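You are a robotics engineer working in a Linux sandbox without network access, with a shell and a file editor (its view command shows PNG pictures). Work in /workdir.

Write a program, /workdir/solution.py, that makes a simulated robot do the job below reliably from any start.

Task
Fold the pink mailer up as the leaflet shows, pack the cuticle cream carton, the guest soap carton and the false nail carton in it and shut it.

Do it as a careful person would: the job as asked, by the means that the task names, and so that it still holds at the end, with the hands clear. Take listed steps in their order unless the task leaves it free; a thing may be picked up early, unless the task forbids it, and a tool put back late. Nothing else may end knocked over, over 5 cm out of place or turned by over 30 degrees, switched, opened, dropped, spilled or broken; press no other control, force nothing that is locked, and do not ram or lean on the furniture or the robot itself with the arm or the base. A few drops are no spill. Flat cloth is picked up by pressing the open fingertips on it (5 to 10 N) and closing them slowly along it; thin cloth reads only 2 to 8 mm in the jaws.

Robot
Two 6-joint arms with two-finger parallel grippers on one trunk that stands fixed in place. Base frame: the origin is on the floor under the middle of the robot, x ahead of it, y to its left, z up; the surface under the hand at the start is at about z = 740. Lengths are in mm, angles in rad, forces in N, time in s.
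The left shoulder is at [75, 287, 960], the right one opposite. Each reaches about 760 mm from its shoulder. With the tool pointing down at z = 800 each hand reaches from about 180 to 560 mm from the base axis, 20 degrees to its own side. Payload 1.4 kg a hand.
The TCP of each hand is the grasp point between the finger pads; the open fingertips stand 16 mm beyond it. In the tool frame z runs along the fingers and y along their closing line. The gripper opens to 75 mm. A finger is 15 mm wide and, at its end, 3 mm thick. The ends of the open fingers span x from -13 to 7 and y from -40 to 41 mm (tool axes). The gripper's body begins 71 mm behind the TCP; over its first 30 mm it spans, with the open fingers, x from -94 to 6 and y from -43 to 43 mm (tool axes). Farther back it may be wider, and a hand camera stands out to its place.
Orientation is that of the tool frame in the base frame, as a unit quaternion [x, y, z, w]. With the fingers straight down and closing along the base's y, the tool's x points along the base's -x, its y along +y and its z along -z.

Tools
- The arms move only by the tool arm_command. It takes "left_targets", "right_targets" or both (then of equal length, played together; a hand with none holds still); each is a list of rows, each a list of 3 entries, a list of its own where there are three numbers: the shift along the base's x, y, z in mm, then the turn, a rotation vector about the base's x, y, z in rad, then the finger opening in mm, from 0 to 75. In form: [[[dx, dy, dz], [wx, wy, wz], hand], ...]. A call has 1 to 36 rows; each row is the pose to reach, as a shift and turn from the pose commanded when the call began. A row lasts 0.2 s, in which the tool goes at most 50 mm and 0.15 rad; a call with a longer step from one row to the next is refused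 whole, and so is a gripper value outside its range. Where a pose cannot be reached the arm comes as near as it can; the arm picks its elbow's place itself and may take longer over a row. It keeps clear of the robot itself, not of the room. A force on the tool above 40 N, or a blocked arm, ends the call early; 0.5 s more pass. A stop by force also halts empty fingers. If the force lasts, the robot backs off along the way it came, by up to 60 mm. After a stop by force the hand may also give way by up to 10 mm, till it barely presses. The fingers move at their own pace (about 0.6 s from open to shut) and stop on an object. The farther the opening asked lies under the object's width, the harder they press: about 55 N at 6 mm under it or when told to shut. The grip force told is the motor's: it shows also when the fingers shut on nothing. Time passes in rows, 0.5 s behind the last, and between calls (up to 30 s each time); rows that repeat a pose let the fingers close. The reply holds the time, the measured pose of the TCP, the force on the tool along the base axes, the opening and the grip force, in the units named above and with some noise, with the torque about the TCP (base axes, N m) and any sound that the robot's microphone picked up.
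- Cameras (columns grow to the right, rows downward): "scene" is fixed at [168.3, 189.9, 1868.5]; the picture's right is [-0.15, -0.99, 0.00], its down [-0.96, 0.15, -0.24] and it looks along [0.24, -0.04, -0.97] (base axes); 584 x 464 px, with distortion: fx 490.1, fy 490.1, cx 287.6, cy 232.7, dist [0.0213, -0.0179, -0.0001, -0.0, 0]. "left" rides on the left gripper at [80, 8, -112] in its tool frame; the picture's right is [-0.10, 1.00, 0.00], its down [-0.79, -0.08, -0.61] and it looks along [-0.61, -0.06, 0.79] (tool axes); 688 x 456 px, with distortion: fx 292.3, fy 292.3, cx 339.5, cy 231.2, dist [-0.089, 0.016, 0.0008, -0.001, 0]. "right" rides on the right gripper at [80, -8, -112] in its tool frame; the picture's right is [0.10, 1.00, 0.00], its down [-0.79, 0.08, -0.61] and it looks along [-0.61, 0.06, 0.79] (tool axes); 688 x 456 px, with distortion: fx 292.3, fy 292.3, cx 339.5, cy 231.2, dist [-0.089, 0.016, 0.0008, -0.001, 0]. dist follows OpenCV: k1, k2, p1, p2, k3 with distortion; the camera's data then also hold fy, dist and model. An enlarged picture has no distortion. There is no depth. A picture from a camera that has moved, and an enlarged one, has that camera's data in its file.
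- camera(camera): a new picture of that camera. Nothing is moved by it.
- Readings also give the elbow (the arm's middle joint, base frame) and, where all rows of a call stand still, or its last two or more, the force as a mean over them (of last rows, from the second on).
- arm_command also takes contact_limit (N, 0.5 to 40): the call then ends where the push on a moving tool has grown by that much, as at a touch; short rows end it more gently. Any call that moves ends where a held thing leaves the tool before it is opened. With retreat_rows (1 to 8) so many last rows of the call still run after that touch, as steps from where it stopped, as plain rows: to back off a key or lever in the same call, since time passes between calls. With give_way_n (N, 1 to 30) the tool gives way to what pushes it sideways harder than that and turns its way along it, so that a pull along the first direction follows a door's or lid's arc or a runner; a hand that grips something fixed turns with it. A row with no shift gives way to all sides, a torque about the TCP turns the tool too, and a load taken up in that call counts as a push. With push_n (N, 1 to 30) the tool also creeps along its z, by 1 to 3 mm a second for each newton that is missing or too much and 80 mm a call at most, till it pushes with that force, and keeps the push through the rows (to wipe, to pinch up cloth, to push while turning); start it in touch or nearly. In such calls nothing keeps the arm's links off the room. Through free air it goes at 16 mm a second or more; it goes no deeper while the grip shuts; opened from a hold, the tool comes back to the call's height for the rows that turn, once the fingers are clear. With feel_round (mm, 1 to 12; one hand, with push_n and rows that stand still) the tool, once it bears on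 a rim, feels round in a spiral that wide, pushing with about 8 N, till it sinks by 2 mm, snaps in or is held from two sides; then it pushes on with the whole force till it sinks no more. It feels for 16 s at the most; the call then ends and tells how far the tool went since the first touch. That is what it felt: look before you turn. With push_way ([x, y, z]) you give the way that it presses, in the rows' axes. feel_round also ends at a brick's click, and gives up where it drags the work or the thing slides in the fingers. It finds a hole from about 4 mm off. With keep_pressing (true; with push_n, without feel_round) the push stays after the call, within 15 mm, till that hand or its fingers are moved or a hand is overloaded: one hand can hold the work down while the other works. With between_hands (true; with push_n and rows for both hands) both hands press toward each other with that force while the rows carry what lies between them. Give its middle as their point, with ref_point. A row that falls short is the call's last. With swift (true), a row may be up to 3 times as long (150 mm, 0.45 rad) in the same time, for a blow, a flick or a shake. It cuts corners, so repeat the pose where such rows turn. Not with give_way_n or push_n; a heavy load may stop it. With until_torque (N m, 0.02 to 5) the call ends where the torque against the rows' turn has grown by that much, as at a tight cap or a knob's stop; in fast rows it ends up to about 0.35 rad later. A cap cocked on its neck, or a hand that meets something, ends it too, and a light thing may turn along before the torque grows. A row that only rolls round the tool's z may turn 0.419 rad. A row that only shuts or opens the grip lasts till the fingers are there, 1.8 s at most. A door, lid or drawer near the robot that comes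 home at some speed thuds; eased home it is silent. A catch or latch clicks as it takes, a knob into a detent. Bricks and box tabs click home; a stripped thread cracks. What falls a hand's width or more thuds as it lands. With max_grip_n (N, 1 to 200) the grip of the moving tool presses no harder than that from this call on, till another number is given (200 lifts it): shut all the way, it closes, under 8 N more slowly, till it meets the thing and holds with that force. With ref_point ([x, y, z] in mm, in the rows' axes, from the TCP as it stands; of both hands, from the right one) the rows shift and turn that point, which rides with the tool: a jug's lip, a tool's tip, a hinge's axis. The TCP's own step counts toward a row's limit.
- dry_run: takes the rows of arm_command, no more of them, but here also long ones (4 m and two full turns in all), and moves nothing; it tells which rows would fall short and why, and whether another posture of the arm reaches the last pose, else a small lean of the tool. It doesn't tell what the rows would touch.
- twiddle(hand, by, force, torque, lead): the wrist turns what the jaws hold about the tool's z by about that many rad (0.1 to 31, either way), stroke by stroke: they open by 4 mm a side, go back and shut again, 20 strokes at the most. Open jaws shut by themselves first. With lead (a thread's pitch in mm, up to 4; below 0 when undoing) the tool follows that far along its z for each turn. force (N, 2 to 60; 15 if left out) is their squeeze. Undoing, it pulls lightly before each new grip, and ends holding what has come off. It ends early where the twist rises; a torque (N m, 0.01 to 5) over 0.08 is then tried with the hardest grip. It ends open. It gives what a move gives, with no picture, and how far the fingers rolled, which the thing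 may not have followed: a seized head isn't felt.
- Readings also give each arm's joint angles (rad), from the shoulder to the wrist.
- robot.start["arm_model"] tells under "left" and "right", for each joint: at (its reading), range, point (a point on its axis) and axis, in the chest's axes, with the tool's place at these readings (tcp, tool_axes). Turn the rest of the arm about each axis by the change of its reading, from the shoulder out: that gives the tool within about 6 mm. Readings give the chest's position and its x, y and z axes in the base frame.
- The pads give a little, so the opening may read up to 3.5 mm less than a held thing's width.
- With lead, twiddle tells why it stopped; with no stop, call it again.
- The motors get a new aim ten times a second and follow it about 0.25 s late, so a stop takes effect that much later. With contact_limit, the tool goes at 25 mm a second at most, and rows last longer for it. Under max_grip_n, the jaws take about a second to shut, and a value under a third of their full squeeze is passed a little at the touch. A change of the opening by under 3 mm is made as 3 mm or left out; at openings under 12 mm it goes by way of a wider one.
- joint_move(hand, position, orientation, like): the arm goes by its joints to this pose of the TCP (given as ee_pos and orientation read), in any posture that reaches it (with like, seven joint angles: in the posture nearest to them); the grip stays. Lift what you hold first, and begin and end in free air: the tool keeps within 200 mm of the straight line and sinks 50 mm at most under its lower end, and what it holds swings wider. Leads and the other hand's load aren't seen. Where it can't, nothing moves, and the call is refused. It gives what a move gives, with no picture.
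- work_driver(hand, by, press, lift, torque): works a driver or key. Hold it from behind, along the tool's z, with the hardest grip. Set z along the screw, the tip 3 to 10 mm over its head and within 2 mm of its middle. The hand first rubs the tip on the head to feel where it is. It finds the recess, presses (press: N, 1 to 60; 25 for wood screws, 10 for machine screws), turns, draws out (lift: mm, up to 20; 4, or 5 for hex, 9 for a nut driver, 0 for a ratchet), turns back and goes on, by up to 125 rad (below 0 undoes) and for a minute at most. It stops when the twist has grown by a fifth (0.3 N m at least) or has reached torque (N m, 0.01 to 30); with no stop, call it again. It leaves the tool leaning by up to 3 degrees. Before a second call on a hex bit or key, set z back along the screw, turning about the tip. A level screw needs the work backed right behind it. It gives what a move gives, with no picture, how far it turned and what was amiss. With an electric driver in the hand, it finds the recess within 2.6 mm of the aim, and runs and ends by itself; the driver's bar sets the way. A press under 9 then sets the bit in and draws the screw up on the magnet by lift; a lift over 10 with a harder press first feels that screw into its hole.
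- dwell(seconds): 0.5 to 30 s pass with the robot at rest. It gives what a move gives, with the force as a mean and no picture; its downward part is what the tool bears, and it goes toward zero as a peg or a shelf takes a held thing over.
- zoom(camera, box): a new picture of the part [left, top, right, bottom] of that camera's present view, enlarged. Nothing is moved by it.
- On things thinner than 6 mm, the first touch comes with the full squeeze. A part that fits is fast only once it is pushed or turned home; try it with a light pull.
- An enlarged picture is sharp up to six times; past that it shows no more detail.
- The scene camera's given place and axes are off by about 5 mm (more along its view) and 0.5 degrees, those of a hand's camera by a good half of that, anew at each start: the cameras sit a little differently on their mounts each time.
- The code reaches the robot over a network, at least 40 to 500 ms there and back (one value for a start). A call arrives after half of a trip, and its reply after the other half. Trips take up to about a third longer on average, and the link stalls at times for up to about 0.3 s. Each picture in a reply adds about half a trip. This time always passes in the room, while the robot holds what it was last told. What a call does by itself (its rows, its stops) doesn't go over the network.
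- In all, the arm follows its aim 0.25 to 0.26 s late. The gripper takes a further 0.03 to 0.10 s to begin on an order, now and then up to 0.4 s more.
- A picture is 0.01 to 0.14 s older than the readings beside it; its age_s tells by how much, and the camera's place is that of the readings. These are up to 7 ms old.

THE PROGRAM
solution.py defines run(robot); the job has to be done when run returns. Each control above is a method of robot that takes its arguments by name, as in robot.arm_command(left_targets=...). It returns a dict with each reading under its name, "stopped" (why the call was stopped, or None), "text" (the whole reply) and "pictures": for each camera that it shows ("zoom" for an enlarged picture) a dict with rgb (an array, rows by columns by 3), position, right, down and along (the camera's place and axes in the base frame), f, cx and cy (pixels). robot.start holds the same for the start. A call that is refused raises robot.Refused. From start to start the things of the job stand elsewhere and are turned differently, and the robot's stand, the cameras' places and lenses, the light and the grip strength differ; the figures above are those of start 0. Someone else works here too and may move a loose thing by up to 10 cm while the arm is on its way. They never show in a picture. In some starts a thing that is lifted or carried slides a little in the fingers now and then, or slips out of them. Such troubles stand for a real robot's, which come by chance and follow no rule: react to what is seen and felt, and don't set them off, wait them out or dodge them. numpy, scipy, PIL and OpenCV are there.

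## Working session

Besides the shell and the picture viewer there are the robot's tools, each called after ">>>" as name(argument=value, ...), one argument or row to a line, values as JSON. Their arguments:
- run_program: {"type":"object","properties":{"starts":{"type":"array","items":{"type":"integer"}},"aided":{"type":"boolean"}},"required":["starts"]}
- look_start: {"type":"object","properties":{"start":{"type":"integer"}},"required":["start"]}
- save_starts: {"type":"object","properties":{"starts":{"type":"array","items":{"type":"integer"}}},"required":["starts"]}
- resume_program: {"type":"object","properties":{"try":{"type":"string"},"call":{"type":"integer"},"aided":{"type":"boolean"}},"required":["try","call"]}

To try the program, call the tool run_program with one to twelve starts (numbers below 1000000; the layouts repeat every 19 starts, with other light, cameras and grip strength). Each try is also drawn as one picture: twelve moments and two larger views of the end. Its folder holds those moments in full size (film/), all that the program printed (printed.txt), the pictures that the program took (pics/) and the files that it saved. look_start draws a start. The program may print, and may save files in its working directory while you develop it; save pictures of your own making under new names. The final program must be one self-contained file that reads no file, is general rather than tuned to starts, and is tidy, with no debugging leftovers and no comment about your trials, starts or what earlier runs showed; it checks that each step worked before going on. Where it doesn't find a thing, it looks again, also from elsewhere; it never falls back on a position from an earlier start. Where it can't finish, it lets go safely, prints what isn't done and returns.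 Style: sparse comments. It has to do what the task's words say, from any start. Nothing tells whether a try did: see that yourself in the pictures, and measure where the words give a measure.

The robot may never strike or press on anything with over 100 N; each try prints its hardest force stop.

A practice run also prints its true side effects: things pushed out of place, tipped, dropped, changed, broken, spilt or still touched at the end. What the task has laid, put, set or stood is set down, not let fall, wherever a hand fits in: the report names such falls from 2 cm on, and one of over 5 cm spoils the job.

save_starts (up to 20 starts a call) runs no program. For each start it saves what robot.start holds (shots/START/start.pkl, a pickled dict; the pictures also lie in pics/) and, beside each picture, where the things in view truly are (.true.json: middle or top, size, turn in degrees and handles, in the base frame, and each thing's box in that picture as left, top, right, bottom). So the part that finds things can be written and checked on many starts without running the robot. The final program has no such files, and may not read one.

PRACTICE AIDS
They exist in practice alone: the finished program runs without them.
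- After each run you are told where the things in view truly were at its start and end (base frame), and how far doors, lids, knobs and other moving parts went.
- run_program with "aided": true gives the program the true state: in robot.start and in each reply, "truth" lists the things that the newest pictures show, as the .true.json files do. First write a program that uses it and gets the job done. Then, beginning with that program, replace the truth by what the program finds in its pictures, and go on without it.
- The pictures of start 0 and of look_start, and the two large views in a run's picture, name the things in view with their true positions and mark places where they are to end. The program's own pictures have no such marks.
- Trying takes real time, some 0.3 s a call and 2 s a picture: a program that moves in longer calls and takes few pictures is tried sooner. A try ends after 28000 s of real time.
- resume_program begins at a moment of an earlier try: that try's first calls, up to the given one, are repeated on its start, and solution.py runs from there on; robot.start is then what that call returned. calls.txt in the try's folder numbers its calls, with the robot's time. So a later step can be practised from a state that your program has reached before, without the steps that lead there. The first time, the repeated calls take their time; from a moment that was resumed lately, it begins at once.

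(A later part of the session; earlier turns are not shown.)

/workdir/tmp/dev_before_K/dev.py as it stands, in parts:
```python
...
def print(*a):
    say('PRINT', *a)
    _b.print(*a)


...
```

>>> run_program(
  starts=[64,65,66,67,68,69,70,71,72,73],
)

```text
start 64: the program ran to its end; ended at 1791 s after 920 calls; force stops 1, the hardest at 40 N; side effects: none; picture: runs/107_start64/film.png
truly, at the start (base frame, mm): pink mailer middle [463.0, 207.0, 741.0], turned -104.0 degrees; cuticle cream carton middle [336.0, -147.0, 753.0], turned -79.0 degrees; pink mailer top [466.0, 206.0, 743.0], turned -104.0 degrees; guest soap carton middle [395.0, -136.0, 752.0], turned -79.0 degrees; false nail carton middle [456.0, -124.0, 752.0], turned -79.0 degrees; pink mailer right front ear middle [358.0, 122.0, 741.0], turned to -0.0 degrees (shut 90.0, open 0.0); pink mailer front wall middle [382.0, 227.0, 741.0], turned to 0.0 degrees (shut 90.0, open 0.0); gift tray middle [395.0, -136.0, 746.0], turned -79.0 degrees; pink mailer right outer wall middle [435.0, 91.0, 741.0], turned to -0.0 degrees (shut 90.0, open 0.0); pink mailer right wall top middle [426.0, 57.0, 741.0], turned to -0.0 degrees (shut 90.0, open 0.0); pink mailer right inner wall middle [418.0, 24.0, 741.0], turned to -0.0 degrees (shut 90.0, open 0.0); pink mailer left front ear middle [408.0, 331.0, 741.0], turned to -0.0 degrees (shut 90.0, open 0.0); pink mailer right back ear middle [517.0, 84.0, 741.0], turned to 0.0 degrees (shut 90.0, open 0.0); pink mailer left outer wall middle [491.0, 324.0, 741.0], turned to -0.0 degrees (shut 90.0, open 0.0); pink mailer back wall middle [543.0, 188.0, 741.0], turned to -0.0 degrees (shut 90.0, open 0.0); pink mailer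 left wall top middle [499.0, 358.0, 741.0], turned to -0.0 degrees (shut 90.0, open 0.0)
truly, at the end (base frame, mm): pink mailer middle [348.0, 151.0, 741.0], turned -99.0 degrees; cuticle cream carton middle [383.0, 148.0, 752.0], turned -98.0 degrees; pink mailer top [352.0, 150.0, 743.0], turned -99.0 degrees; guest soap carton middle [343.0, 152.0, 751.0], turned -99.0 degrees; false nail carton middle [342.0, 151.0, 768.0], turned -99.0 degrees; folded purple t-shirt middle [506.0, -463.0, 769.0], turned -89.0 degrees; folded purple t-shirt middle [512.0, -458.0, 749.0], turned -91.0 degrees; gift tray middle [395.0, -136.0, 746.0], turned -79.0 degrees; pink mailer left wall top middle [361.0, 235.0, 804.0], turned to 93.6 degrees (shut 90.0, open 0.0); pink mailer left outer wall middle [361.0, 239.0, 773.0], turned to 89.6 degrees (shut 90.0, open 0.0); pink mailer left inner wall middle [360.0, 232.0, 773.0], turned to 85.7 degrees (shut 90.0, open 0.0); pink mailer left lid wing middle [361.0, 225.0, 779.0], turned to 94.2 degrees (shut 90.0, open 0.0)
truly, parts that move: pink mailer right front ear turns from 90 (shut) to 0 (open) degrees: -0 at the start, -67.3 to 164.1 on the way, 89.4 at the end; pink mailer front wall turns from 90 (shut) to 0 (open) degrees: 0 at the start, 0 to 161.2 on the way, 89.2 at the end; pink mailer right outer wall turns from 90 (shut) to 0 (open) degrees: -0 at the start, -2.7 to 90.4 on the way, 89.6 at the end; pink mailer right wall top turns from 90 (shut) to 0 (open) degrees: -0 at the start, -0.7 to 99.5 on the way, 94.6 at the end; pink mailer right inner wall turns from 90 (shut) to 0 (open) degrees: -0 at the start, -0 to 109.4 on the way, 84.7 at the end; pink mailer left front ear turns from 90 (shut) to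 0 (open) degrees: -0 at the start, -67.3 to 161 on the way, 89.4 at the end; pink mailer right back ear turns from 90 (shut) to 0 (open) degrees: 0 at the start, -75.9 to 170.7 on the way, 89.5 at the end; pink mailer left outer wall turns from 90 (shut) to 0 (open) degrees: -0 at the start, -0.1 to 90.4 on the way, 89.6 at the end
Trying again: stopped in row 20 (left hand): the force on the tool passed its limit at 40 N (the readings are from after the stop); the commanded pose is now the measured one.

start 65: the program ran to its end; ended at 1524 s after 949 calls; force stops 1, the hardest at 40 N; side effects: none; picture: runs/107_start65/film.png
truly, at the start (base frame, mm): pink mailer middle [336.0, 212.0, 741.0], turned -100.0 degrees; cuticle cream carton middle [249.0, -123.0, 753.0], turned -97.0 degrees; pink mailer top [340.0, 211.0, 743.0], turned -100.0 degrees; guest soap carton middle [309.0, -131.0, 752.0], turned -97.0 degrees; false nail carton middle [370.0, -139.0, 752.0], turned -97.0 degrees; gift tray middle [309.0, -131.0, 746.0], turned -97.0 degrees; pink mailer right inner wall middle [304.0, 26.0, 741.0], turned to -0.0 degrees (shut 90.0, open 0.0); pink mailer right outer wall middle [315.0, 94.0, 741.0], turned to -0.0 degrees (shut 90.0, open 0.0); pink mailer front wall middle [254.0, 226.0, 741.0], turned to 0.0 degrees (shut 90.0, open 0.0); pink mailer right front ear middle [237.0, 120.0, 741.0], turned to -0.0 degrees (shut 90.0, open 0.0); pink mailer right wall top middle [309.0, 59.0, 741.0], turned to -0.0 degrees (shut 90.0, open 0.0); pink mailer right back ear middle [398.0, 92.0, 741.0], turned to 0.0 degrees (shut 90.0, open 0.0); pink mailer back wall middle [418.0, 198.0, 741.0], turned to -0.0 degrees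 (shut 90.0, open 0.0); pink mailer left front ear middle [274.0, 332.0, 741.0], turned to -0.0 degrees (shut 90.0, open 0.0); pink mailer left outer wall middle [356.0, 330.0, 741.0], turned to -0.0 degrees (shut 90.0, open 0.0); pink mailer left back ear middle [434.0, 304.0, 741.0], turned to 0.0 degrees (shut 90.0, open 0.0)
truly, at the end (base frame, mm): pink mailer middle [336.0, 152.0, 741.0], turned -101.0 degrees; cuticle cream carton middle [373.0, 149.0, 752.0], turned -101.0 degrees; pink mailer top [340.0, 151.0, 743.0], turned -101.0 degrees; guest soap carton middle [332.0, 152.0, 751.0], turned -102.0 degrees; false nail carton middle [330.0, 150.0, 768.0], turned -102.0 degrees; folded purple t-shirt middle [356.0, -462.0, 769.0], turned -89.0 degrees; folded purple t-shirt middle [362.0, -458.0, 749.0], turned -91.0 degrees; gift tray middle [309.0, -131.0, 746.0], turned -97.0 degrees; pink mailer left wall top middle [353.0, 235.0, 804.0], turned to 93.2 degrees (shut 90.0, open 0.0); pink mailer left outer wall middle [354.0, 239.0, 773.0], turned to 89.6 degrees (shut 90.0, open 0.0); pink mailer left inner wall middle [352.0, 232.0, 773.0], turned to 86.1 degrees (shut 90.0, open 0.0); pink mailer left lid wing middle [353.0, 227.0, 779.0], turned to 89.8 degrees (shut 90.0, open 0.0)
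truly, parts that move: pink mailer right inner wall turns from 90 (shut) to 0 (open) degrees: -0 at the start, -0 to 109.6 on the way, 84.7 at the end; pink mailer right outer wall turns from 90 (shut) to 0 (open) degrees: -0 at the start, -0.7 to 90.4 on the way, 89.6 at the end; pink mailer front wall turns from 90 (shut) to 0 (open) degrees: 0 at the start, 0 to 162.4 on the way, 89.3 at the end; pink mailer right front ear turns from 90 (shut) to 0 (open) degrees: -0 at the start, -71.8 to 164.1 on the way, 89.4 at the end; pink mailer right wall top turns from 90 (shut) to 0 (open) degrees: -0 at the start, -3.7 to 99.1 on the way, 94.7 at the end; pink mailer right back ear turns from 90 (shut) to 0 (open) degrees: 0 at the start, -57 to 172 on the way, 89.5 at the end; pink mailer back wall turns from 90 (shut) to 0 (open) degrees: -0 at the start, -0.1 to 158 on the way, 91.1 at the end; pink mailer left front ear turns from 90 (shut) to 0 (open) degrees: -0 at the start, -71.8 to 165.4 on the way, 89.4 at the end

start 66: the program ran to its end; ended at 1350 s after 847 calls; force stops 2, the hardest at 44 N; side effects: none; picture: runs/107_start66/film.png
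truly, at the start (base frame, mm): pink mailer middle [278.0, 152.0, 741.0], turned -94.0 degrees; cuticle cream carton middle [451.0, -162.0, 753.0], turned 88.0 degrees; pink mailer top [282.0, 152.0, 743.0], turned -94.0 degrees; guest soap carton middle [391.0, -160.0, 752.0], turned 88.0 degrees; false nail carton middle [329.0, -158.0, 752.0], turned 88.0 degrees; pink mailer back wall middle [361.0, 146.0, 741.0], turned to -0.0 degrees (shut 90.0, open 0.0); pink mailer right back ear middle [352.0, 39.0, 741.0], turned to 0.0 degrees (shut 90.0, open 0.0); pink mailer right outer wall middle [270.0, 32.0, 741.0], turned to -0.0 degrees (shut 90.0, open 0.0); pink mailer front wall middle [196.0, 158.0, 741.0], turned to 0.0 degrees (shut 90.0, open 0.0); pink mailer right wall top middle [267.0, -3.0, 741.0], turned to -0.0 degrees (shut 90.0, open 0.0); pink mailer right front ear middle [189.0, 51.0, 741.0], turned to -0.0 degrees (shut 90.0, open 0.0); pink mailer lid middle [442.0, 140.0, 741.0], turned to -0.0 degrees (shut 90.0, open 0.0); gift tray middle [391.0, -160.0, 746.0], turned 88.0 degrees; pink mailer left back ear middle [368.0, 253.0, 741.0], turned to 0.0 degrees (shut 90.0, open 0.0); pink mailer left outer wall middle [287.0, 272.0, 741.0], turned to -0.0 degrees (shut 90.0, open 0.0); pink mailer right lid wing middle [435.0, 40.0, 741.0], turned to 0.0 degrees (shut 90.0, open 0.0)
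truly, at the end (base frame, mm): pink mailer middle [356.0, 126.0, 741.0], turned -99.0 degrees; cuticle cream carton middle [392.0, 122.0, 752.0], turned 82.0 degrees; pink mailer top [360.0, 125.0, 743.0], turned -99.0 degrees; guest soap carton middle [350.0, 124.0, 751.0], turned 81.0 degrees; false nail carton middle [350.0, 126.0, 768.0], turned 80.0 degrees; folded purple t-shirt middle [356.0, -462.0, 769.0], turned -89.0 degrees; folded purple t-shirt middle [362.0, -458.0, 749.0], turned -91.0 degrees; gift tray middle [391.0, -160.0, 746.0], turned 88.0 degrees; pink mailer left wall top middle [370.0, 210.0, 804.0], turned to 93.5 degrees (shut 90.0, open 0.0); pink mailer left outer wall middle [371.0, 213.0, 773.0], turned to 89.6 degrees (shut 90.0, open 0.0)
truly, parts that move: pink mailer back wall turns from 90 (shut) to 0 (open) degrees: -0 at the start, -0 to 154.9 on the way, 91.1 at the end; pink mailer right back ear turns from 90 (shut) to 0 (open) degrees: 0 at the start, -46.4 to 168.6 on the way, 89.5 at the end; pink mailer right outer wall turns from 90 (shut) to 0 (open) degrees: -0 at the start, -3.3 to 90.4 on the way, 89.6 at the end; pink mailer front wall turns from 90 (shut) to 0 (open) degrees: 0 at the start, 0 to 156.7 on the way, 89.3 at the end; pink mailer right wall top turns from 90 (shut) to 0 (open) degrees: -0 at the start, -2.2 to 99.7 on the way, 94.7 at the end; pink mailer right front ear turns from 90 (shut) to 0 (open) degrees: -0 at the start, -46.6 to 164.6 on the way, 89.4 at the end; pink mailer lid turns from 90 (shut) to 0 (open) degrees: -0 at the start, -30.5 to 91.5 on the way, 91.4 at the end; pink mailer left back ear turns from 90 (shut) to 0 (open) degrees: 0 at the start, -46.4 to 157.6 on the way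, 89.5 at the end

start 67: the program ran to its end; ended at 1412 s after 913 calls; force stops 1, the hardest at 40 N; side effects: none; picture: runs/107_start67/film.png
truly, at the start (base frame, mm): pink mailer middle [415.0, 318.0, 741.0], turned -101.0 degrees; cuticle cream carton middle [513.0, -167.0, 753.0], turned 19.0 degrees; pink mailer top [419.0, 317.0, 743.0], turned -101.0 degrees; guest soap carton middle [493.0, -111.0, 752.0], turned 19.0 degrees; false nail carton middle [473.0, -52.0, 752.0], turned 19.0 degrees; pink mailer right front ear middle [314.0, 228.0, 741.0], turned to -0.0 degrees (shut 90.0, open 0.0); pink mailer front wall middle [334.0, 334.0, 741.0], turned to 0.0 degrees (shut 90.0, open 0.0); pink mailer right outer wall middle [392.0, 200.0, 741.0], turned to -0.0 degrees (shut 90.0, open 0.0); pink mailer right wall top middle [385.0, 166.0, 741.0], turned to -0.0 degrees (shut 90.0, open 0.0); pink mailer right inner wall middle [379.0, 132.0, 741.0], turned to -0.0 degrees (shut 90.0, open 0.0); pink mailer left front ear middle [356.0, 439.0, 741.0], turned to -0.0 degrees (shut 90.0, open 0.0); folded purple t-shirt middle [456.0, -462.0, 769.0], turned -89.0 degrees; pink mailer right back ear middle [475.0, 196.0, 741.0], turned to 0.0 degrees (shut 90.0, open 0.0); pink mailer back wall middle [497.0, 302.0, 741.0], turned to -0.0 degrees (shut 90.0, open 0.0); folded purple t-shirt middle [462.0, -458.0, 749.0], turned -91.0 degrees; pink mailer left outer wall middle [438.0, 435.0, 741.0], turned to -0.0 degrees (shut 90.0, open 0.0)
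truly, at the end (base frame, mm): pink mailer middle [348.0, 145.0, 741.0], turned -99.0 degrees; cuticle cream carton middle [382.0, 149.0, 752.0], turned 86.0 degrees; pink mailer top [352.0, 145.0, 743.0], turned -99.0 degrees; guest soap carton middle [343.0, 143.0, 751.0], turned 81.0 degrees; false nail carton middle [342.0, 146.0, 768.0], turned 82.0 degrees; folded purple t-shirt middle [456.0, -462.0, 769.0], turned -89.0 degrees; folded purple t-shirt middle [462.0, -458.0, 749.0], turned -91.0 degrees; pink mailer left wall top middle [360.0, 229.0, 804.0], turned to 93.4 degrees (shut 90.0, open 0.0); pink mailer left outer wall middle [361.0, 233.0, 773.0], turned to 89.6 degrees (shut 90.0, open 0.0); pink mailer left inner wall middle [360.0, 226.0, 773.0], turned to 85.9 degrees (shut 90.0, open 0.0); pink mailer left lid wing middle [361.0, 221.0, 779.0], turned to 89.0 degrees (shut 90.0, open 0.0); gift tray middle [494.0, -111.0, 746.0], turned 19.0 degrees
truly, parts that move: pink mailer right front ear turns from 90 (shut) to 0 (open) degrees: -0 at the start, -52.3 to 164.2 on the way, 89.4 at the end; pink mailer front wall turns from 90 (shut) to 0 (open) degrees: 0 at the start, 0 to 158.9 on the way, 89.3 at the end; pink mailer right outer wall turns from 90 (shut) to 0 (open) degrees: -0 at the start, -2.2 to 90.4 on the way, 89.6 at the end; pink mailer right wall top turns from 90 (shut) to 0 (open) degrees: -0 at the start, -0.7 to 99.6 on the way, 94.7 at the end; pink mailer right inner wall turns from 90 (shut) to 0 (open) degrees: -0 at the start, -0.2 to 110.1 on the way, 84.6 at the end; pink mailer left front ear turns from 90 (shut) to 0 (open) degrees: -0 at the start, -52.3 to 167.1 on the way, 89.4 at the end; pink mailer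 right back ear turns from 90 (shut) to 0 (open) degrees: 0 at the start, -51.5 to 170.9 on the way, 89.5 at the end; pink mailer back wall turns from 90 (shut) to 0 (open) degrees: -0 at the start, -0 to 156.6 on the way, 91.1 at the end
Trying again: stopped in row 17 (left hand): the force on the tool passed its limit at 40 N (the readings are from after the stop); the commanded pose is now the measured one.

start 68: the program ran to its end; ended at 1443 s after 948 calls; force stops 0; side effects: none; picture: runs/107_start68/film.png
truly, at the start (base frame, mm): pink mailer middle [369.0, 80.0, 741.0], turned -63.0 degrees; cuticle cream carton middle [347.0, -306.0, 753.0], turned -79.0 degrees; pink mailer top [373.0, 82.0, 743.0], turned -63.0 degrees; guest soap carton middle [406.0, -294.0, 752.0], turned -79.0 degrees; false nail carton middle [467.0, -282.0, 752.0], turned -79.0 degrees; pink mailer front wall middle [296.0, 42.0, 741.0], turned to 0.0 degrees (shut 90.0, open 0.0); pink mailer left front ear middle [248.0, 138.0, 741.0], turned to -0.0 degrees (shut 90.0, open 0.0); gift tray middle [406.0, -294.0, 746.0], turned -79.0 degrees; pink mailer right front ear middle [346.0, -53.0, 741.0], turned to -0.0 degrees (shut 90.0, open 0.0); pink mailer left outer wall middle [315.0, 187.0, 741.0], turned to -0.0 degrees (shut 90.0, open 0.0); pink mailer right outer wall middle [424.0, -27.0, 741.0], turned to -0.0 degrees (shut 90.0, open 0.0); pink mailer left wall top middle [299.0, 218.0, 741.0], turned to -0.0 degrees (shut 90.0, open 0.0); pink mailer right inner wall middle [455.0, -88.0, 741.0], turned to -0.0 degrees (shut 90.0, open 0.0); pink mailer back wall middle [444.0, 118.0, 741.0], turned to -0.0 degrees (shut 90.0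, open 0.0); pink mailer right wall top middle [440.0, -58.0, 741.0], turned to -0.0 degrees (shut 90.0, open 0.0); pink mailer left inner wall middle [284.0, 248.0, 741.0], turned to -0.0 degrees (shut 90.0, open 0.0)
truly, at the end (base frame, mm): pink mailer middle [349.0, 147.0, 741.0], turned -98.0 degrees; cuticle cream carton middle [385.0, 145.0, 752.0], turned -98.0 degrees; pink mailer top [353.0, 147.0, 743.0], turned -98.0 degrees; guest soap carton middle [343.0, 143.0, 751.0], turned -98.0 degrees; false nail carton middle [344.0, 147.0, 768.0], turned -98.0 degrees; gift tray middle [406.0, -294.0, 746.0], turned -79.0 degrees; folded purple t-shirt middle [406.0, -612.0, 769.0], turned -89.0 degrees; folded purple t-shirt middle [412.0, -608.0, 749.0], turned -91.0 degrees; pink mailer left wall top middle [360.0, 232.0, 804.0], turned to 93.6 degrees (shut 90.0, open 0.0); pink mailer left outer wall middle [361.0, 235.0, 773.0], turned to 89.6 degrees (shut 90.0, open 0.0); pink mailer left inner wall middle [360.0, 228.0, 773.0], turned to 85.7 degrees (shut 90.0, open 0.0); pink mailer left lid wing middle [361.0, 223.0, 779.0], turned to 90.4 degrees (shut 90.0, open 0.0); purple t-shirt middle [698.0, -307.0, 786.0], its own corners (two of the hem, then the upper outer ends) [[797.0, -349.0, 742.0], [765.0, -331.0, 741.0], [795.0, -267.0, 771.0], [794.0, -281.0, 744.0]], the middle of its top edge [640.0, -285.0, 819.0], 12% lying open
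truly, parts that move: pink mailer front wall turns from 90 (shut) to 0 (open) degrees: 0 at the start, 0 to 157 on the way, 89.2 at the end; pink mailer left front ear turns from 90 (shut) to 0 (open) degrees: -0 at the start, -49.3 to 172 on the way, 89.4 at the end; pink mailer right front ear turns from 90 (shut) to 0 (open) degrees: -0 at the start, -49.3 to 164.2 on the way, 89.4 at the end; pink mailer left outer wall turns from 90 (shut) to 0 (open) degrees: -0 at the start, -0.1 to 90.4 on the way, 89.6 at the end; pink mailer right outer wall turns from 90 (shut) to 0 (open) degrees: -0 at the start, -2.9 to 90.4 on the way, 89.6 at the end; pink mailer left wall top turns from 90 (shut) to 0 (open) degrees: -0 at the start, -0.8 to 99.1 on the way, 93.6 at the end; pink mailer right inner wall turns from 90 (shut) to 0 (open) degrees: -0 at the start, -0 to 110.2 on the way, 84.7 at the end; pink mailer back wall turns from 90 (shut) to 0 (open) degrees: -0 at the start, -0.1 to 158.6 on the way, 91.2 at the end

start 69: the program ran to its end; ended at 1684 s after 925 calls; force stops 0; side effects: none; picture: runs/107_start69/film.png
truly, at the start (base frame, mm): pink mailer middle [391.0, 178.0, 741.0], turned -92.0 degrees; cuticle cream carton middle [335.0, -192.0, 753.0], turned -124.0 degrees; pink mailer top [395.0, 178.0, 743.0], turned -92.0 degrees; guest soap carton middle [385.0, -225.0, 752.0], turned -124.0 degrees; false nail carton middle [437.0, -260.0, 752.0], turned -124.0 degrees; gift tray middle [385.0, -225.0, 746.0], turned -124.0 degrees; pink mailer right inner wall middle [383.0, -10.0, 741.0], turned to -0.0 degrees (shut 90.0, open 0.0); pink mailer right wall top middle [384.0, 24.0, 741.0], turned to -0.0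 degrees (shut 90.0, open 0.0); pink mailer front wall middle [308.0, 182.0, 741.0], turned to 0.0 degrees (shut 90.0, open 0.0); pink mailer right front ear middle [305.0, 74.0, 741.0], turned to -0.0 degrees (shut 90.0, open 0.0); pink mailer right outer wall middle [386.0, 58.0, 741.0], turned to -0.0 degrees (shut 90.0, open 0.0); pink mailer left front ear middle [314.0, 289.0, 741.0], turned to -0.0 degrees (shut 90.0, open 0.0); pink mailer right back ear middle [468.0, 67.0, 741.0], turned to 0.0 degrees (shut 90.0, open 0.0); pink mailer back wall middle [474.0, 175.0, 741.0], turned to -0.0 degrees (shut 90.0, open 0.0); pink mailer left outer wall middle [396.0, 298.0, 741.0], turned to -0.0 degrees (shut 90.0, open 0.0); pink mailer left wall top middle [397.0, 333.0, 741.0], turned to -0.0 degrees (shut 90.0, open 0.0)
truly, at the end (base frame, mm): pink mailer middle [341.0, 156.0, 741.0], turned -99.0 degrees; cuticle cream carton middle [376.0, 153.0, 752.0], turned -98.0 degrees; pink mailer top [345.0, 156.0, 743.0], turned -99.0 degrees; guest soap carton middle [337.0, 156.0, 751.0], turned -99.0 degrees; false nail carton middle [335.0, 154.0, 768.0], turned -99.0 degrees; folded purple t-shirt middle [456.0, -562.0, 769.0], turned -89.0 degrees; folded purple t-shirt middle [462.0, -558.0, 749.0], turned -91.0 degrees; gift tray middle [385.0, -225.0, 746.0], turned -124.0 degrees; pink mailer left wall top middle [354.0, 240.0, 804.0], turned to 93.6 degrees (shut 90.0, open 0.0); pink mailer left outer wall middle [355.0, 244.0, 773.0], turned to 89.6 degrees (shut 90.0, open 0.0); pink mailer left inner wall middle [354.0, 237.0, 773.0], turned to 85.7 degrees (shut 90.0, open 0.0); pink mailer left lid wing middle [354.0, 231.0, 779.0], turned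 to 93.5 degrees (shut 90.0, open 0.0)
truly, parts that move: pink mailer right inner wall turns from 90 (shut) to 0 (open) degrees: -0 at the start, -0.2 to 109.8 on the way, 84.6 at the end; pink mailer right wall top turns from 90 (shut) to 0 (open) degrees: -0 at the start, -0.3 to 99.5 on the way, 94.7 at the end; pink mailer front wall turns from 90 (shut) to 0 (open) degrees: 0 at the start, 0 to 159.5 on the way, 89.3 at the end; pink mailer right front ear turns from 90 (shut) to 0 (open) degrees: -0 at the start, -61.7 to 163.9 on the way, 89.4 at the end; pink mailer right outer wall turns from 90 (shut) to 0 (open) degrees: -0 at the start, -2.8 to 90.4 on the way, 89.6 at the end; pink mailer left front ear turns from 90 (shut) to 0 (open) degrees: -0 at the start, -61.7 to 161.1 on the way, 89.4 at the end; pink mailer right back ear turns from 90 (shut) to 0 (open) degrees: 0 at the start, -76.3 to 168.1 on the way, 89.5 at the end; pink mailer back wall turns from 90 (shut) to 0 (open) degrees: -0 at the start, -0.2 to 162.9 on the way, 91.1 at the end

start 70: the program ran to its end; ended at 1654 s after 1075 calls; force stops 0; side effects: none; picture: runs/107_start70/film.png
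truly, at the start (base frame, mm): pink mailer middle [387.0, 356.0, 741.0], turned -20.0 degrees; cuticle cream carton middle [310.0, -102.0, 753.0], turned -99.0 degrees; pink mailer top [389.0, 360.0, 743.0], turned -20.0 degrees; guest soap carton middle [370.0, -112.0, 752.0], turned -99.0 degrees; false nail carton middle [431.0, -122.0, 752.0], turned -99.0 degrees; pink mailer front wall middle [359.0, 279.0, 741.0], turned to 0.0 degrees (shut 90.0, open 0.0); pink mailer left front ear middle [258.0, 317.0, 741.0], turned to -0.0 degrees (shut 90.0, open 0.0); pink mailer right front ear middle [461.0, 243.0, 741.0], turned to -0.0 degrees (shut 90.0, open 0.0); pink mailer left outer wall middle [275.0, 397.0, 741.0], turned to -0.0 degrees (shut 90.0, open 0.0); pink mailer right outer wall middle [500.0, 316.0, 741.0], turned to -0.0 degrees (shut 90.0, open 0.0); pink mailer back wall middle [416.0, 435.0, 741.0], turned to -0.0 degrees (shut 90.0, open 0.0); pink mailer left wall top middle [242.0, 409.0, 741.0], turned to -0.0 degrees (shut 90.0, open 0.0); folded purple t-shirt middle [456.0, -412.0, 769.0], turned -89.0 degrees; pink mailer left back ear middle [314.0, 470.0, 741.0], turned to 0.0 degrees (shut 90.0, open 0.0); pink mailer right wall top middle [533.0, 304.0, 741.0], turned to -0.0 degrees (shut 90.0, open 0.0); pink mailer left inner wall middle [210.0, 421.0, 741.0], turned to -0.0 degrees (shut 90.0, open 0.0)
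truly, at the end (base frame, mm): pink mailer middle [353.0, 145.0, 741.0], turned -98.0 degrees; cuticle cream carton middle [387.0, 142.0, 752.0], turned -97.0 degrees; pink mailer top [357.0, 145.0, 743.0], turned -98.0 degrees; guest soap carton middle [348.0, 146.0, 751.0], turned -98.0 degrees; false nail carton middle [346.0, 144.0, 768.0], turned -99.0 degrees; folded purple t-shirt middle [456.0, -412.0, 769.0], turned -89.0 degrees; folded purple t-shirt middle [462.0, -408.0, 749.0], turned -91.0 degrees; gift tray middle [370.0, -112.0, 746.0], turned -99.0 degrees; pink mailer left wall top middle [365.0, 230.0, 804.0], turned to 93.2 degrees (shut 90.0, open 0.0); pink mailer left outer wall middle [365.0, 233.0, 773.0], turned to 89.6 degrees (shut 90.0, open 0.0); pink mailer left inner wall middle [364.0, 226.0, 773.0], turned to 86.2 degrees (shut 90.0, open 0.0); pink mailer left lid wing middle [365.0, 222.0, 779.0], turned to 89.0 degrees (shut 90.0, open 0.0)
truly, parts that move: pink mailer front wall turns from 90 (shut) to 0 (open) degrees: 0 at the start, 0 to 155.9 on the way, 89.3 at the end; pink mailer left front ear turns from 90 (shut) to 0 (open) degrees: -0 at the start, -46.5 to 161.3 on the way, 89.4 at the end; pink mailer right front ear turns from 90 (shut) to 0 (open) degrees: -0 at the start, -46.5 to 164.2 on the way, 89.4 at the end; pink mailer left outer wall turns from 90 (shut) to 0 (open) degrees: -0 at the start, -0.1 to 90.4 on the way, 89.6 at the end; pink mailer right outer wall turns from 90 (shut) to 0 (open) degrees: -0 at the start, -1.7 to 90.4 on the way, 89.6 at the end; pink mailer back wall turns from 90 (shut) to 0 (open) degrees: -0 at the start, -0.1 to 155.7 on the way, 91.1 at the end; pink mailer left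 wall top turns from 90 (shut) to 0 (open) degrees: -0 at the start, -3.1 to 98.1 on the way, 93.2 at the end; pink mailer left back ear turns from 90 (shut) to 0 (open) degrees: 0 at the start, -48.6 to 154 on the way, 89.5 at the end

start 71: the program ran to its end; ended at 1420 s after 861 calls; force stops 0; side effects: none; picture: runs/107_start71/film.png
truly, at the start (base frame, mm): pink mailer middle [307.0, 283.0, 741.0], turned -99.0 degrees; cuticle cream carton middle [293.0, -170.0, 753.0], turned -46.0 degrees; pink mailer top [311.0, 282.0, 743.0], turned -99.0 degrees; guest soap carton middle [336.0, -128.0, 752.0], turned -46.0 degrees; false nail carton middle [381.0, -85.0, 752.0], turned -46.0 degrees; gift tray middle [336.0, -128.0, 746.0], turned -46.0 degrees; pink mailer right inner wall middle [277.0, 96.0, 741.0], turned to -0.0 degrees (shut 90.0, open 0.0); pink mailer right wall top middle [282.0, 130.0, 741.0], turned to -0.0 degrees (shut 90.0, open 0.0); pink mailer right outer wall middle [288.0, 164.0, 741.0], turned to -0.0 degrees (shut 90.0, open 0.0); pink mailer back wall middle [390.0, 269.0, 741.0], turned to -0.0 degrees (shut 90.0, open 0.0); pink mailer right back ear middle [370.0, 163.0, 741.0], turned to 0.0 degrees (shut 90.0, open 0.0); pink mailer front wall middle [226.0, 296.0, 741.0], turned to 0.0 degrees (shut 90.0, open 0.0); pink mailer right front ear middle [210.0, 190.0, 741.0], turned to -0.0 degrees (shut 90.0, open 0.0); pink mailer left outer wall middle [327.0, 401.0, 741.0], turned to -0.0 degrees (shut 90.0, open 0.0); pink mailer lid middle [470.0, 256.0, 741.0], turned to -0.0 degrees (shut 90.0, open 0.0); pink mailer left back ear middle [405.0, 375.0, 741.0], turned to 0.0 degrees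 (shut 90.0, open 0.0)
truly, at the end (base frame, mm): pink mailer middle [357.0, 141.0, 741.0], turned -98.0 degrees; cuticle cream carton middle [392.0, 137.0, 752.0], turned -98.0 degrees; pink mailer top [361.0, 140.0, 743.0], turned -98.0 degrees; guest soap carton middle [352.0, 141.0, 751.0], turned -99.0 degrees; false nail carton middle [351.0, 142.0, 768.0], turned 81.0 degrees; folded purple t-shirt middle [356.0, -462.0, 769.0], turned -89.0 degrees; folded purple t-shirt middle [362.0, -458.0, 749.0], turned -91.0 degrees; gift tray middle [336.0, -128.0, 746.0], turned -46.0 degrees; pink mailer left wall top middle [369.0, 225.0, 804.0], turned to 93.8 degrees (shut 90.0, open 0.0); pink mailer left outer wall middle [370.0, 228.0, 773.0], turned to 89.6 degrees (shut 90.0, open 0.0); pink mailer left inner wall middle [369.0, 221.0, 773.0], turned to 85.6 degrees (shut 90.0, open 0.0); pink mailer left lid wing middle [369.0, 215.0, 779.0], turned to 93.5 degrees (shut 90.0, open 0.0)
truly, parts that move: pink mailer right inner wall turns from 90 (shut) to 0 (open) degrees: -0 at the start, -0 to 110.2 on the way, 84.7 at the end; pink mailer right wall top turns from 90 (shut) to 0 (open) degrees: -0 at the start, -0.3 to 99.6 on the way, 94.6 at the end; pink mailer right outer wall turns from 90 (shut) to 0 (open) degrees: -0 at the start, -2.1 to 90.4 on the way, 89.6 at the end; pink mailer back wall turns from 90 (shut) to 0 (open) degrees: -0 at the start, -0.1 to 161.5 on the way, 91.2 at the end; pink mailer right back ear turns from 90 (shut) to 0 (open) degrees: 0 at the start, -67.3 to 172 on the way, 89.5 at the end; pink mailer front wall turns from 90 (shut) to 0 (open) degrees: 0 at the start, 0 to 159.6 on the way, 89.2 at the end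; pink mailer right front ear turns from 90 (shut) to 0 (open) degrees: -0 at the start, -58.3 to 163.7 on the way, 89.4 at the end; pink mailer left outer wall turns from 90 (shut) to 0 (open) degrees: -0 at the start, -0.1 to 90.4 on the way, 89.6 at the end

start 72: the program ran to its end; ended at 1472 s after 936 calls; force stops 1, the hardest at 41 N; side effects: none; picture: runs/107_start72/film.png
truly, at the start (base frame, mm): pink mailer middle [390.0, 280.0, 741.0], turned -74.0 degrees; cuticle cream carton middle [486.0, -141.0, 753.0], turned 90.0 degrees; pink mailer top [394.0, 281.0, 743.0], turned -74.0 degrees; guest soap carton middle [426.0, -141.0, 752.0], turned 90.0 degrees; false nail carton middle [364.0, -140.0, 752.0], turned 90.0 degrees; pink mailer front wall middle [311.0, 257.0, 741.0], turned to 0.0 degrees (shut 90.0, open 0.0); pink mailer right front ear middle [341.0, 154.0, 741.0], turned to -0.0 degrees (shut 90.0, open 0.0); pink mailer left front ear middle [283.0, 361.0, 741.0], turned to -0.0 degrees (shut 90.0, open 0.0); pink mailer right outer wall middle [423.0, 164.0, 741.0], turned to -0.0 degrees (shut 90.0, open 0.0); pink mailer left outer wall middle [358.0, 395.0, 741.0], turned to -0.0 degrees (shut 90.0, open 0.0); pink mailer right wall top middle [432.0, 131.0, 741.0], turned to -0.0 degrees (shut 90.0, open 0.0); pink mailer back wall middle [470.0, 302.0, 741.0], turned to -0.0 degrees (shut 90.0, open 0.0); pink mailer right back ear middle [498.0, 198.0, 741.0], turned to 0.0 degrees (shut 90.0, open 0.0); pink mailer left wall top middle [348.0, 429.0, 741.0], turned to -0.0 degrees (shut 90.0, open 0.0); pink mailer right inner wall middle [441.0, 98.0, 741.0], turned to -0.0 degrees (shut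 90.0, open 0.0); pink mailer left back ear middle [440.0, 405.0, 741.0], turned to 0.0 degrees (shut 90.0, open 0.0)
truly, at the end (base frame, mm): pink mailer middle [352.0, 131.0, 742.0], turned -99.0 degrees; cuticle cream carton middle [385.0, 125.0, 752.0], turned 80.0 degrees; pink mailer top [356.0, 130.0, 743.0], turned -99.0 degrees; guest soap carton middle [347.0, 132.0, 751.0], turned 80.0 degrees; false nail carton middle [347.0, 132.0, 768.0], turned 81.0 degrees; folded purple t-shirt middle [456.0, -462.0, 769.0], turned -89.0 degrees; folded purple t-shirt middle [462.0, -458.0, 749.0], turned -91.0 degrees; gift tray middle [426.0, -140.0, 746.0], turned 90.0 degrees; pink mailer left wall top middle [366.0, 215.0, 804.0], turned to 93.5 degrees (shut 90.0, open 0.0); pink mailer left outer wall middle [366.0, 218.0, 773.0], turned to 89.6 degrees (shut 90.0, open 0.0); pink mailer left inner wall middle [365.0, 211.0, 773.0], turned to 85.8 degrees (shut 90.0, open 0.0)
truly, parts that move: pink mailer front wall turns from 90 (shut) to 0 (open) degrees: 0 at the start, 0 to 160.8 on the way, 89.2 at the end; pink mailer right front ear turns from 90 (shut) to 0 (open) degrees: -0 at the start, -64.4 to 164.5 on the way, 89.4 at the end; pink mailer left front ear turns from 90 (shut) to 0 (open) degrees: -0 at the start, -64.4 to 165.3 on the way, 89.4 at the end; pink mailer right outer wall turns from 90 (shut) to 0 (open) degrees: -0 at the start, -1.1 to 90.4 on the way, 89.6 at the end; pink mailer left outer wall turns from 90 (shut) to 0 (open) degrees: -0 at the start, -0.1 to 90.4 on the way, 89.6 at the end; pink mailer right wall top turns from 90 (shut) to 0 (open) degrees: -0 at the start, -1.1 to 99.5 on the way, 94.8 at the end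; pink mailer back wall turns from 90 (shut) to 0 (open) degrees: -0 at the start, -0.3 to 157.7 on the way, 91.2 at the end; pink mailer right back ear turns from 90 (shut) to 0 (open) degrees: 0 at the start, -55.4 to 171.5 on the way, 89.5 at the end

start 73: the program ran to its end; ended at 1388 s after 947 calls; force stops 1, the hardest at 40 N; side effects: none; picture: runs/107_start73/film.png
truly, at the start (base frame, mm): pink mailer middle [344.0, 99.0, 741.0], turned -61.0 degrees; cuticle cream carton middle [436.0, -283.0, 753.0], turned 60.0 degrees; pink mailer top [348.0, 101.0, 743.0], turned -61.0 degrees; guest soap carton middle [384.0, -253.0, 752.0], turned 60.0 degrees; false nail carton middle [330.0, -221.0, 752.0], turned 60.0 degrees; pink mailer front wall middle [272.0, 59.0, 741.0], turned to 0.0 degrees (shut 90.0, open 0.0); gift tray middle [384.0, -253.0, 746.0], turned 60.0 degrees; pink mailer right front ear middle [325.0, -35.0, 741.0], turned to -0.0 degrees (shut 90.0, open 0.0); pink mailer left front ear middle [221.0, 154.0, 741.0], turned to -0.0 degrees (shut 90.0, open 0.0); pink mailer right outer wall middle [402.0, -7.0, 741.0], turned to -0.0 degrees (shut 90.0, open 0.0); pink mailer right wall top middle [419.0, -37.0, 741.0], turned to -0.0 degrees (shut 90.0, open 0.0); pink mailer left outer wall middle [287.0, 204.0, 741.0], turned to -0.0 degrees (shut 90.0, open 0.0); pink mailer back wall middle [417.0, 139.0, 741.0], turned to -0.0 degrees (shut 90.0, open 0.0); pink mailer right inner wall middle [435.0, -67.0, 741.0], turned to -0.0 degrees (shut 90.0, open 0.0); pink mailer right back ear middle [468.0, 44.0, 741.0], turned to 0.0 degrees (shut 90.0, open 0.0); pink mailer left wall top middle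 [270.0, 234.0, 741.0], turned to -0.0 degrees (shut 90.0, open 0.0)
truly, at the end (base frame, mm): pink mailer middle [353.0, 132.0, 741.0], turned -99.0 degrees; cuticle cream carton middle [389.0, 131.0, 752.0], turned 82.0 degrees; pink mailer top [357.0, 132.0, 743.0], turned -99.0 degrees; guest soap carton middle [348.0, 133.0, 751.0], turned 81.0 degrees; false nail carton middle [347.0, 131.0, 768.0], turned 80.0 degrees; folded purple t-shirt middle [406.0, -562.0, 769.0], turned -89.0 degrees; folded purple t-shirt middle [412.0, -558.0, 749.0], turned -91.0 degrees; gift tray middle [384.0, -253.0, 746.0], turned 60.0 degrees; pink mailer left wall top middle [367.0, 216.0, 804.0], turned to 93.0 degrees (shut 90.0, open 0.0); pink mailer left outer wall middle [368.0, 220.0, 773.0], turned to 89.6 degrees (shut 90.0, open 0.0); pink mailer left inner wall middle [366.0, 213.0, 773.0], turned to 86.4 degrees (shut 90.0, open 0.0)
truly, parts that move: pink mailer front wall turns from 90 (shut) to 0 (open) degrees: 0 at the start, 0 to 159.1 on the way, 89.2 at the end; pink mailer right front ear turns from 90 (shut) to 0 (open) degrees: -0 at the start, -56.9 to 163.7 on the way, 89.4 at the end; pink mailer left front ear turns from 90 (shut) to 0 (open) degrees: -0 at the start, -56.9 to 166.2 on the way, 89.4 at the end; pink mailer right outer wall turns from 90 (shut) to 0 (open) degrees: -0 at the start, -1.9 to 90.4 on the way, 89.6 at the end; pink mailer right wall top turns from 90 (shut) to 0 (open) degrees: -0 at the start, -2.5 to 99.6 on the way, 94.6 at the end; pink mailer left outer wall turns from 90 (shut) to 0 (open) degrees: -0 at the start, -0.1 to 90.4 on the way, 89.6 at the end; pink mailer back wall turns from 90 (shut) to 0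 (open) degrees: -0 at the start, -0 to 156 on the way, 91.2 at the end; pink mailer right inner wall turns from 90 (shut) to 0 (open) degrees: -0 at the start, -0 to 110.3 on the way, 84.7 at the end
```

```bash
cd /workdir; cmp solution.py tmp/final_107.py && echo same; ls runs | grep '^107' ; ls runs/107_start64
```

```text
same
107_start64
107_start65
107_start66
107_start67
107_start68
107_start69
107_start70
107_start71
107_start72
107_start73
calls.txt
film
film.png
pics
printed.txt
solution.py
```

```bash
cd /workdir; ls runs/107_start64/film; cat runs/107_start64/printed.txt; python3 -c "
from PIL import Image
import glob
print(Image.open('runs/107_start64/film.png').size)
for f in sorted(glob.glob('runs/107_start64/film/*')): print(f, Image.open(f).size)
"
```

```text
00_0s.png
01_50s.png
02_95s.png
03_157s.png
04_262s.png
05_412s.png
06_639s.png
07_790s.png
08_976s.png
09_1200s.png
10_1478s.png
11_1791s.png
Trying again: stopped in row 20 (left hand): the force on the tool passed its limit at 40 N (the readings are from after the stop); the commanded pose is now the measured one.
(1280, 1000)
runs/107_start64/film/00_0s.png (640, 400)
runs/107_start64/film/01_50s.png (640, 400)
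runs/107_start64/film/02_95s.png (640, 400)
runs/107_start64/film/03_157s.png (640, 400)
runs/107_start64/film/04_262s.png (640, 400)
runs/107_start64/film/05_412s.png (640, 400)
runs/107_start64/film/06_639s.png (640, 400)
runs/107_start64/film/07_790s.png (640, 400)
runs/107_start64/film/08_976s.png (640, 400)
runs/107_start64/film/09_1200s.png (640, 400)
runs/107_start64/film/10_1478s.png (640, 400)
runs/107_start64/film/11_1791s.png (640, 400)
```

View /workdir/runs/107_start64/film.png

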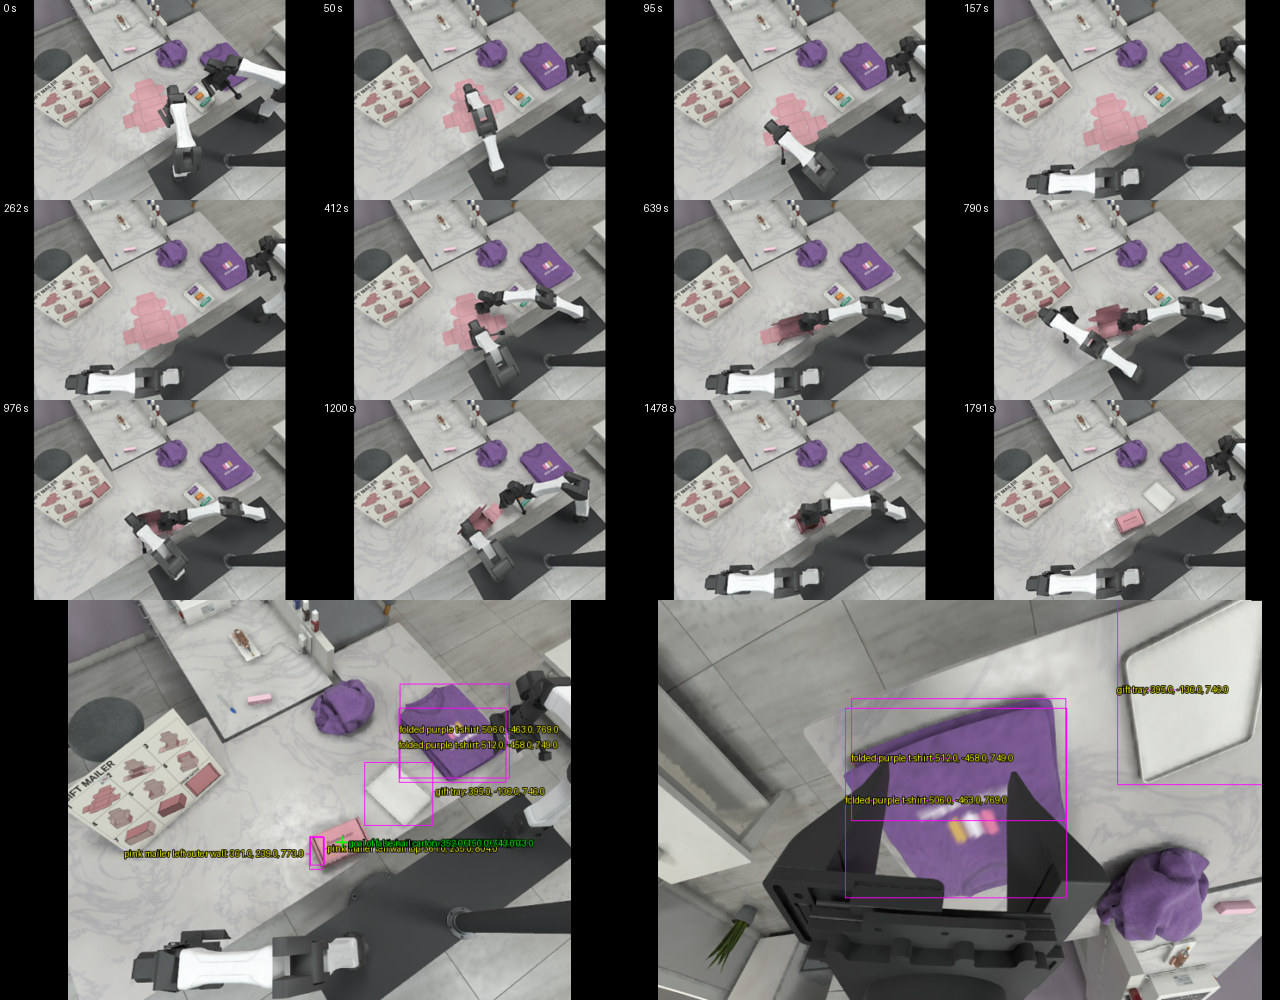

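```bash
cd /workdir; for s in 64 65 66 67 68 69 70 71 72 73; do echo "== $s"; ls runs/107_start$s/pics | grep png | tail -4 | tr '\n' ' '; echo; tail -3 runs/107_start$s/calls.txt | cut -c1-160; done; sed -n '/def shut_lid/,$p' solution.py | head -5; grep -n "    def " solution.py | tail -60
```

```text
== 64
979_right.png 980_zoom.png 982_right.png 983_zoom.png 
918 1782.5 s arm_command
919 1783.7 s arm_command
920 1791.2 s arm_command
== 65
963_left.png 964_zoom.png 980_right.png 981_zoom.png 
947 1516.6 s arm_command
948 1517.5 s arm_command
949 1524.3 s arm_command
== 66
879_right.png 880_zoom.png 903_right.png 904_zoom.png 
845 1344.5 s arm_command
846 1345.5 s arm_command
847 1350.3 s arm_command
== 67
966_right.png 967_zoom.png 969_right.png 970_zoom.png 
911 1404.0 s arm_command
912 1404.8 s arm_command
913 1411.9 s arm_command
== 68
962_left.png 963_zoom.png 978_right.png 979_zoom.png 
946 1435.7 s arm_command
947 1436.5 s arm_command
948 1443.3 s arm_command
== 69
983_right.png 984_zoom.png 986_right.png 987_zoom.png 
923 1675.6 s arm_command
924 1676.7 s arm_command
925 1683.8 s arm_command
== 70
990_right.png 991_zoom.png 995_left.png 996_zoom.png 
1073 1647.9 s arm_command
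1074 1648.7 s arm_command
1075 1653.7 s arm_command
== 71
891_right.png 892_zoom.png 919_right.png 920_zoom.png 
859 1414.1 s arm_command
860 1415.0 s arm_command
861 1419.7 s arm_command
== 72
992_right.png 993_zoom.png 995_right.png 997_zoom.png 
934 1464.1 s arm_command
935 1465.0 s arm_command
936 1471.8 s arm_command
== 73
960_left.png 961_zoom.png 978_right.png 979_zoom.png 
945 1380.8 s arm_command
946 1381.6 s arm_command
947 1388.3 s arm_command
1346:    def way(self, angle):
1349:    def at(self, angle, short=0.0, behind=BOARD / 2):
1352:    def aimed(self, finger, lean, ahead=0.0):
1359:    def pose(angle, grip, squeeze=0):
1378:    def pose(angle, share, held):
1429:    def pose(angle, share, inward=0.0):
1458:    def pose(outer, top, inner, lean, force, r=15, grip=None):
1504:    def __init__(self, robot):
1516:    def work(self):
1521:    def advance(self):
1535:    def clear(self):
1544:    def recover(self):
1556:    def next_measure(self):
1559:    def measure(self):
1582:    def flat_site(self):
1585:    def hold_flap(self):
1590:    def next_back(self):
1596:    def peel_front(self):
1601:    def tip_floor(self):
1616:    def swing_back(self):
1622:    def force_back(self):
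1624:        def pose(angle, newtons):
1640:    def next_front(self):
1645:    def force_front(self):
1646:        def pose(angle, newtons):
1661:    def steady(self, s, site=(355, 235, 15), lean=0):
1673:    def next_side(self, s):
1689:    def tuck_ear(self, s, wall):
1693:        def aim(angle):
1700:        def pose(angle, share):
1701:            def at(z):
1720:    def right_front(self):
1729:    def right_back(self):
1738:    def peel_side(self, s):
1743:    def raise_side(self, s):
1748:    def lock_side(self, s):
1762:    def box_site(self):
1765:    def packed(self, carton):
1768:    def next_pack(self, i):
1771:    def grasp(self, carton):
1781:    def pick(self, carton):
1809:    def hover(self, spot):
1822:    def pack(self, i):
1845:    def set_down(self, carton, spot, p, R):
1867:    def shove(self, carton):
1877:    def put_back(self, carton):
1891:    def next_shut(self):
1902:    def hold_box(self, s):
1912:    def fold_wing(self, s):
1916:        def pose(angle):
1917:            def at(z):
1934:    def fold_flap(self):
1938:        def pose(angle, lid, grip=0, back=0, push=0.0):
1951:    def shut(self):
1953:        def fork(lid, flap, share=1.0, gap=0):
1954:            def at(panel, x, z):
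1962:        def press(lid, newtons):
1963:            def at(z):
1987:    def press_lid(self):
1992:    def leave_lid(self):
```

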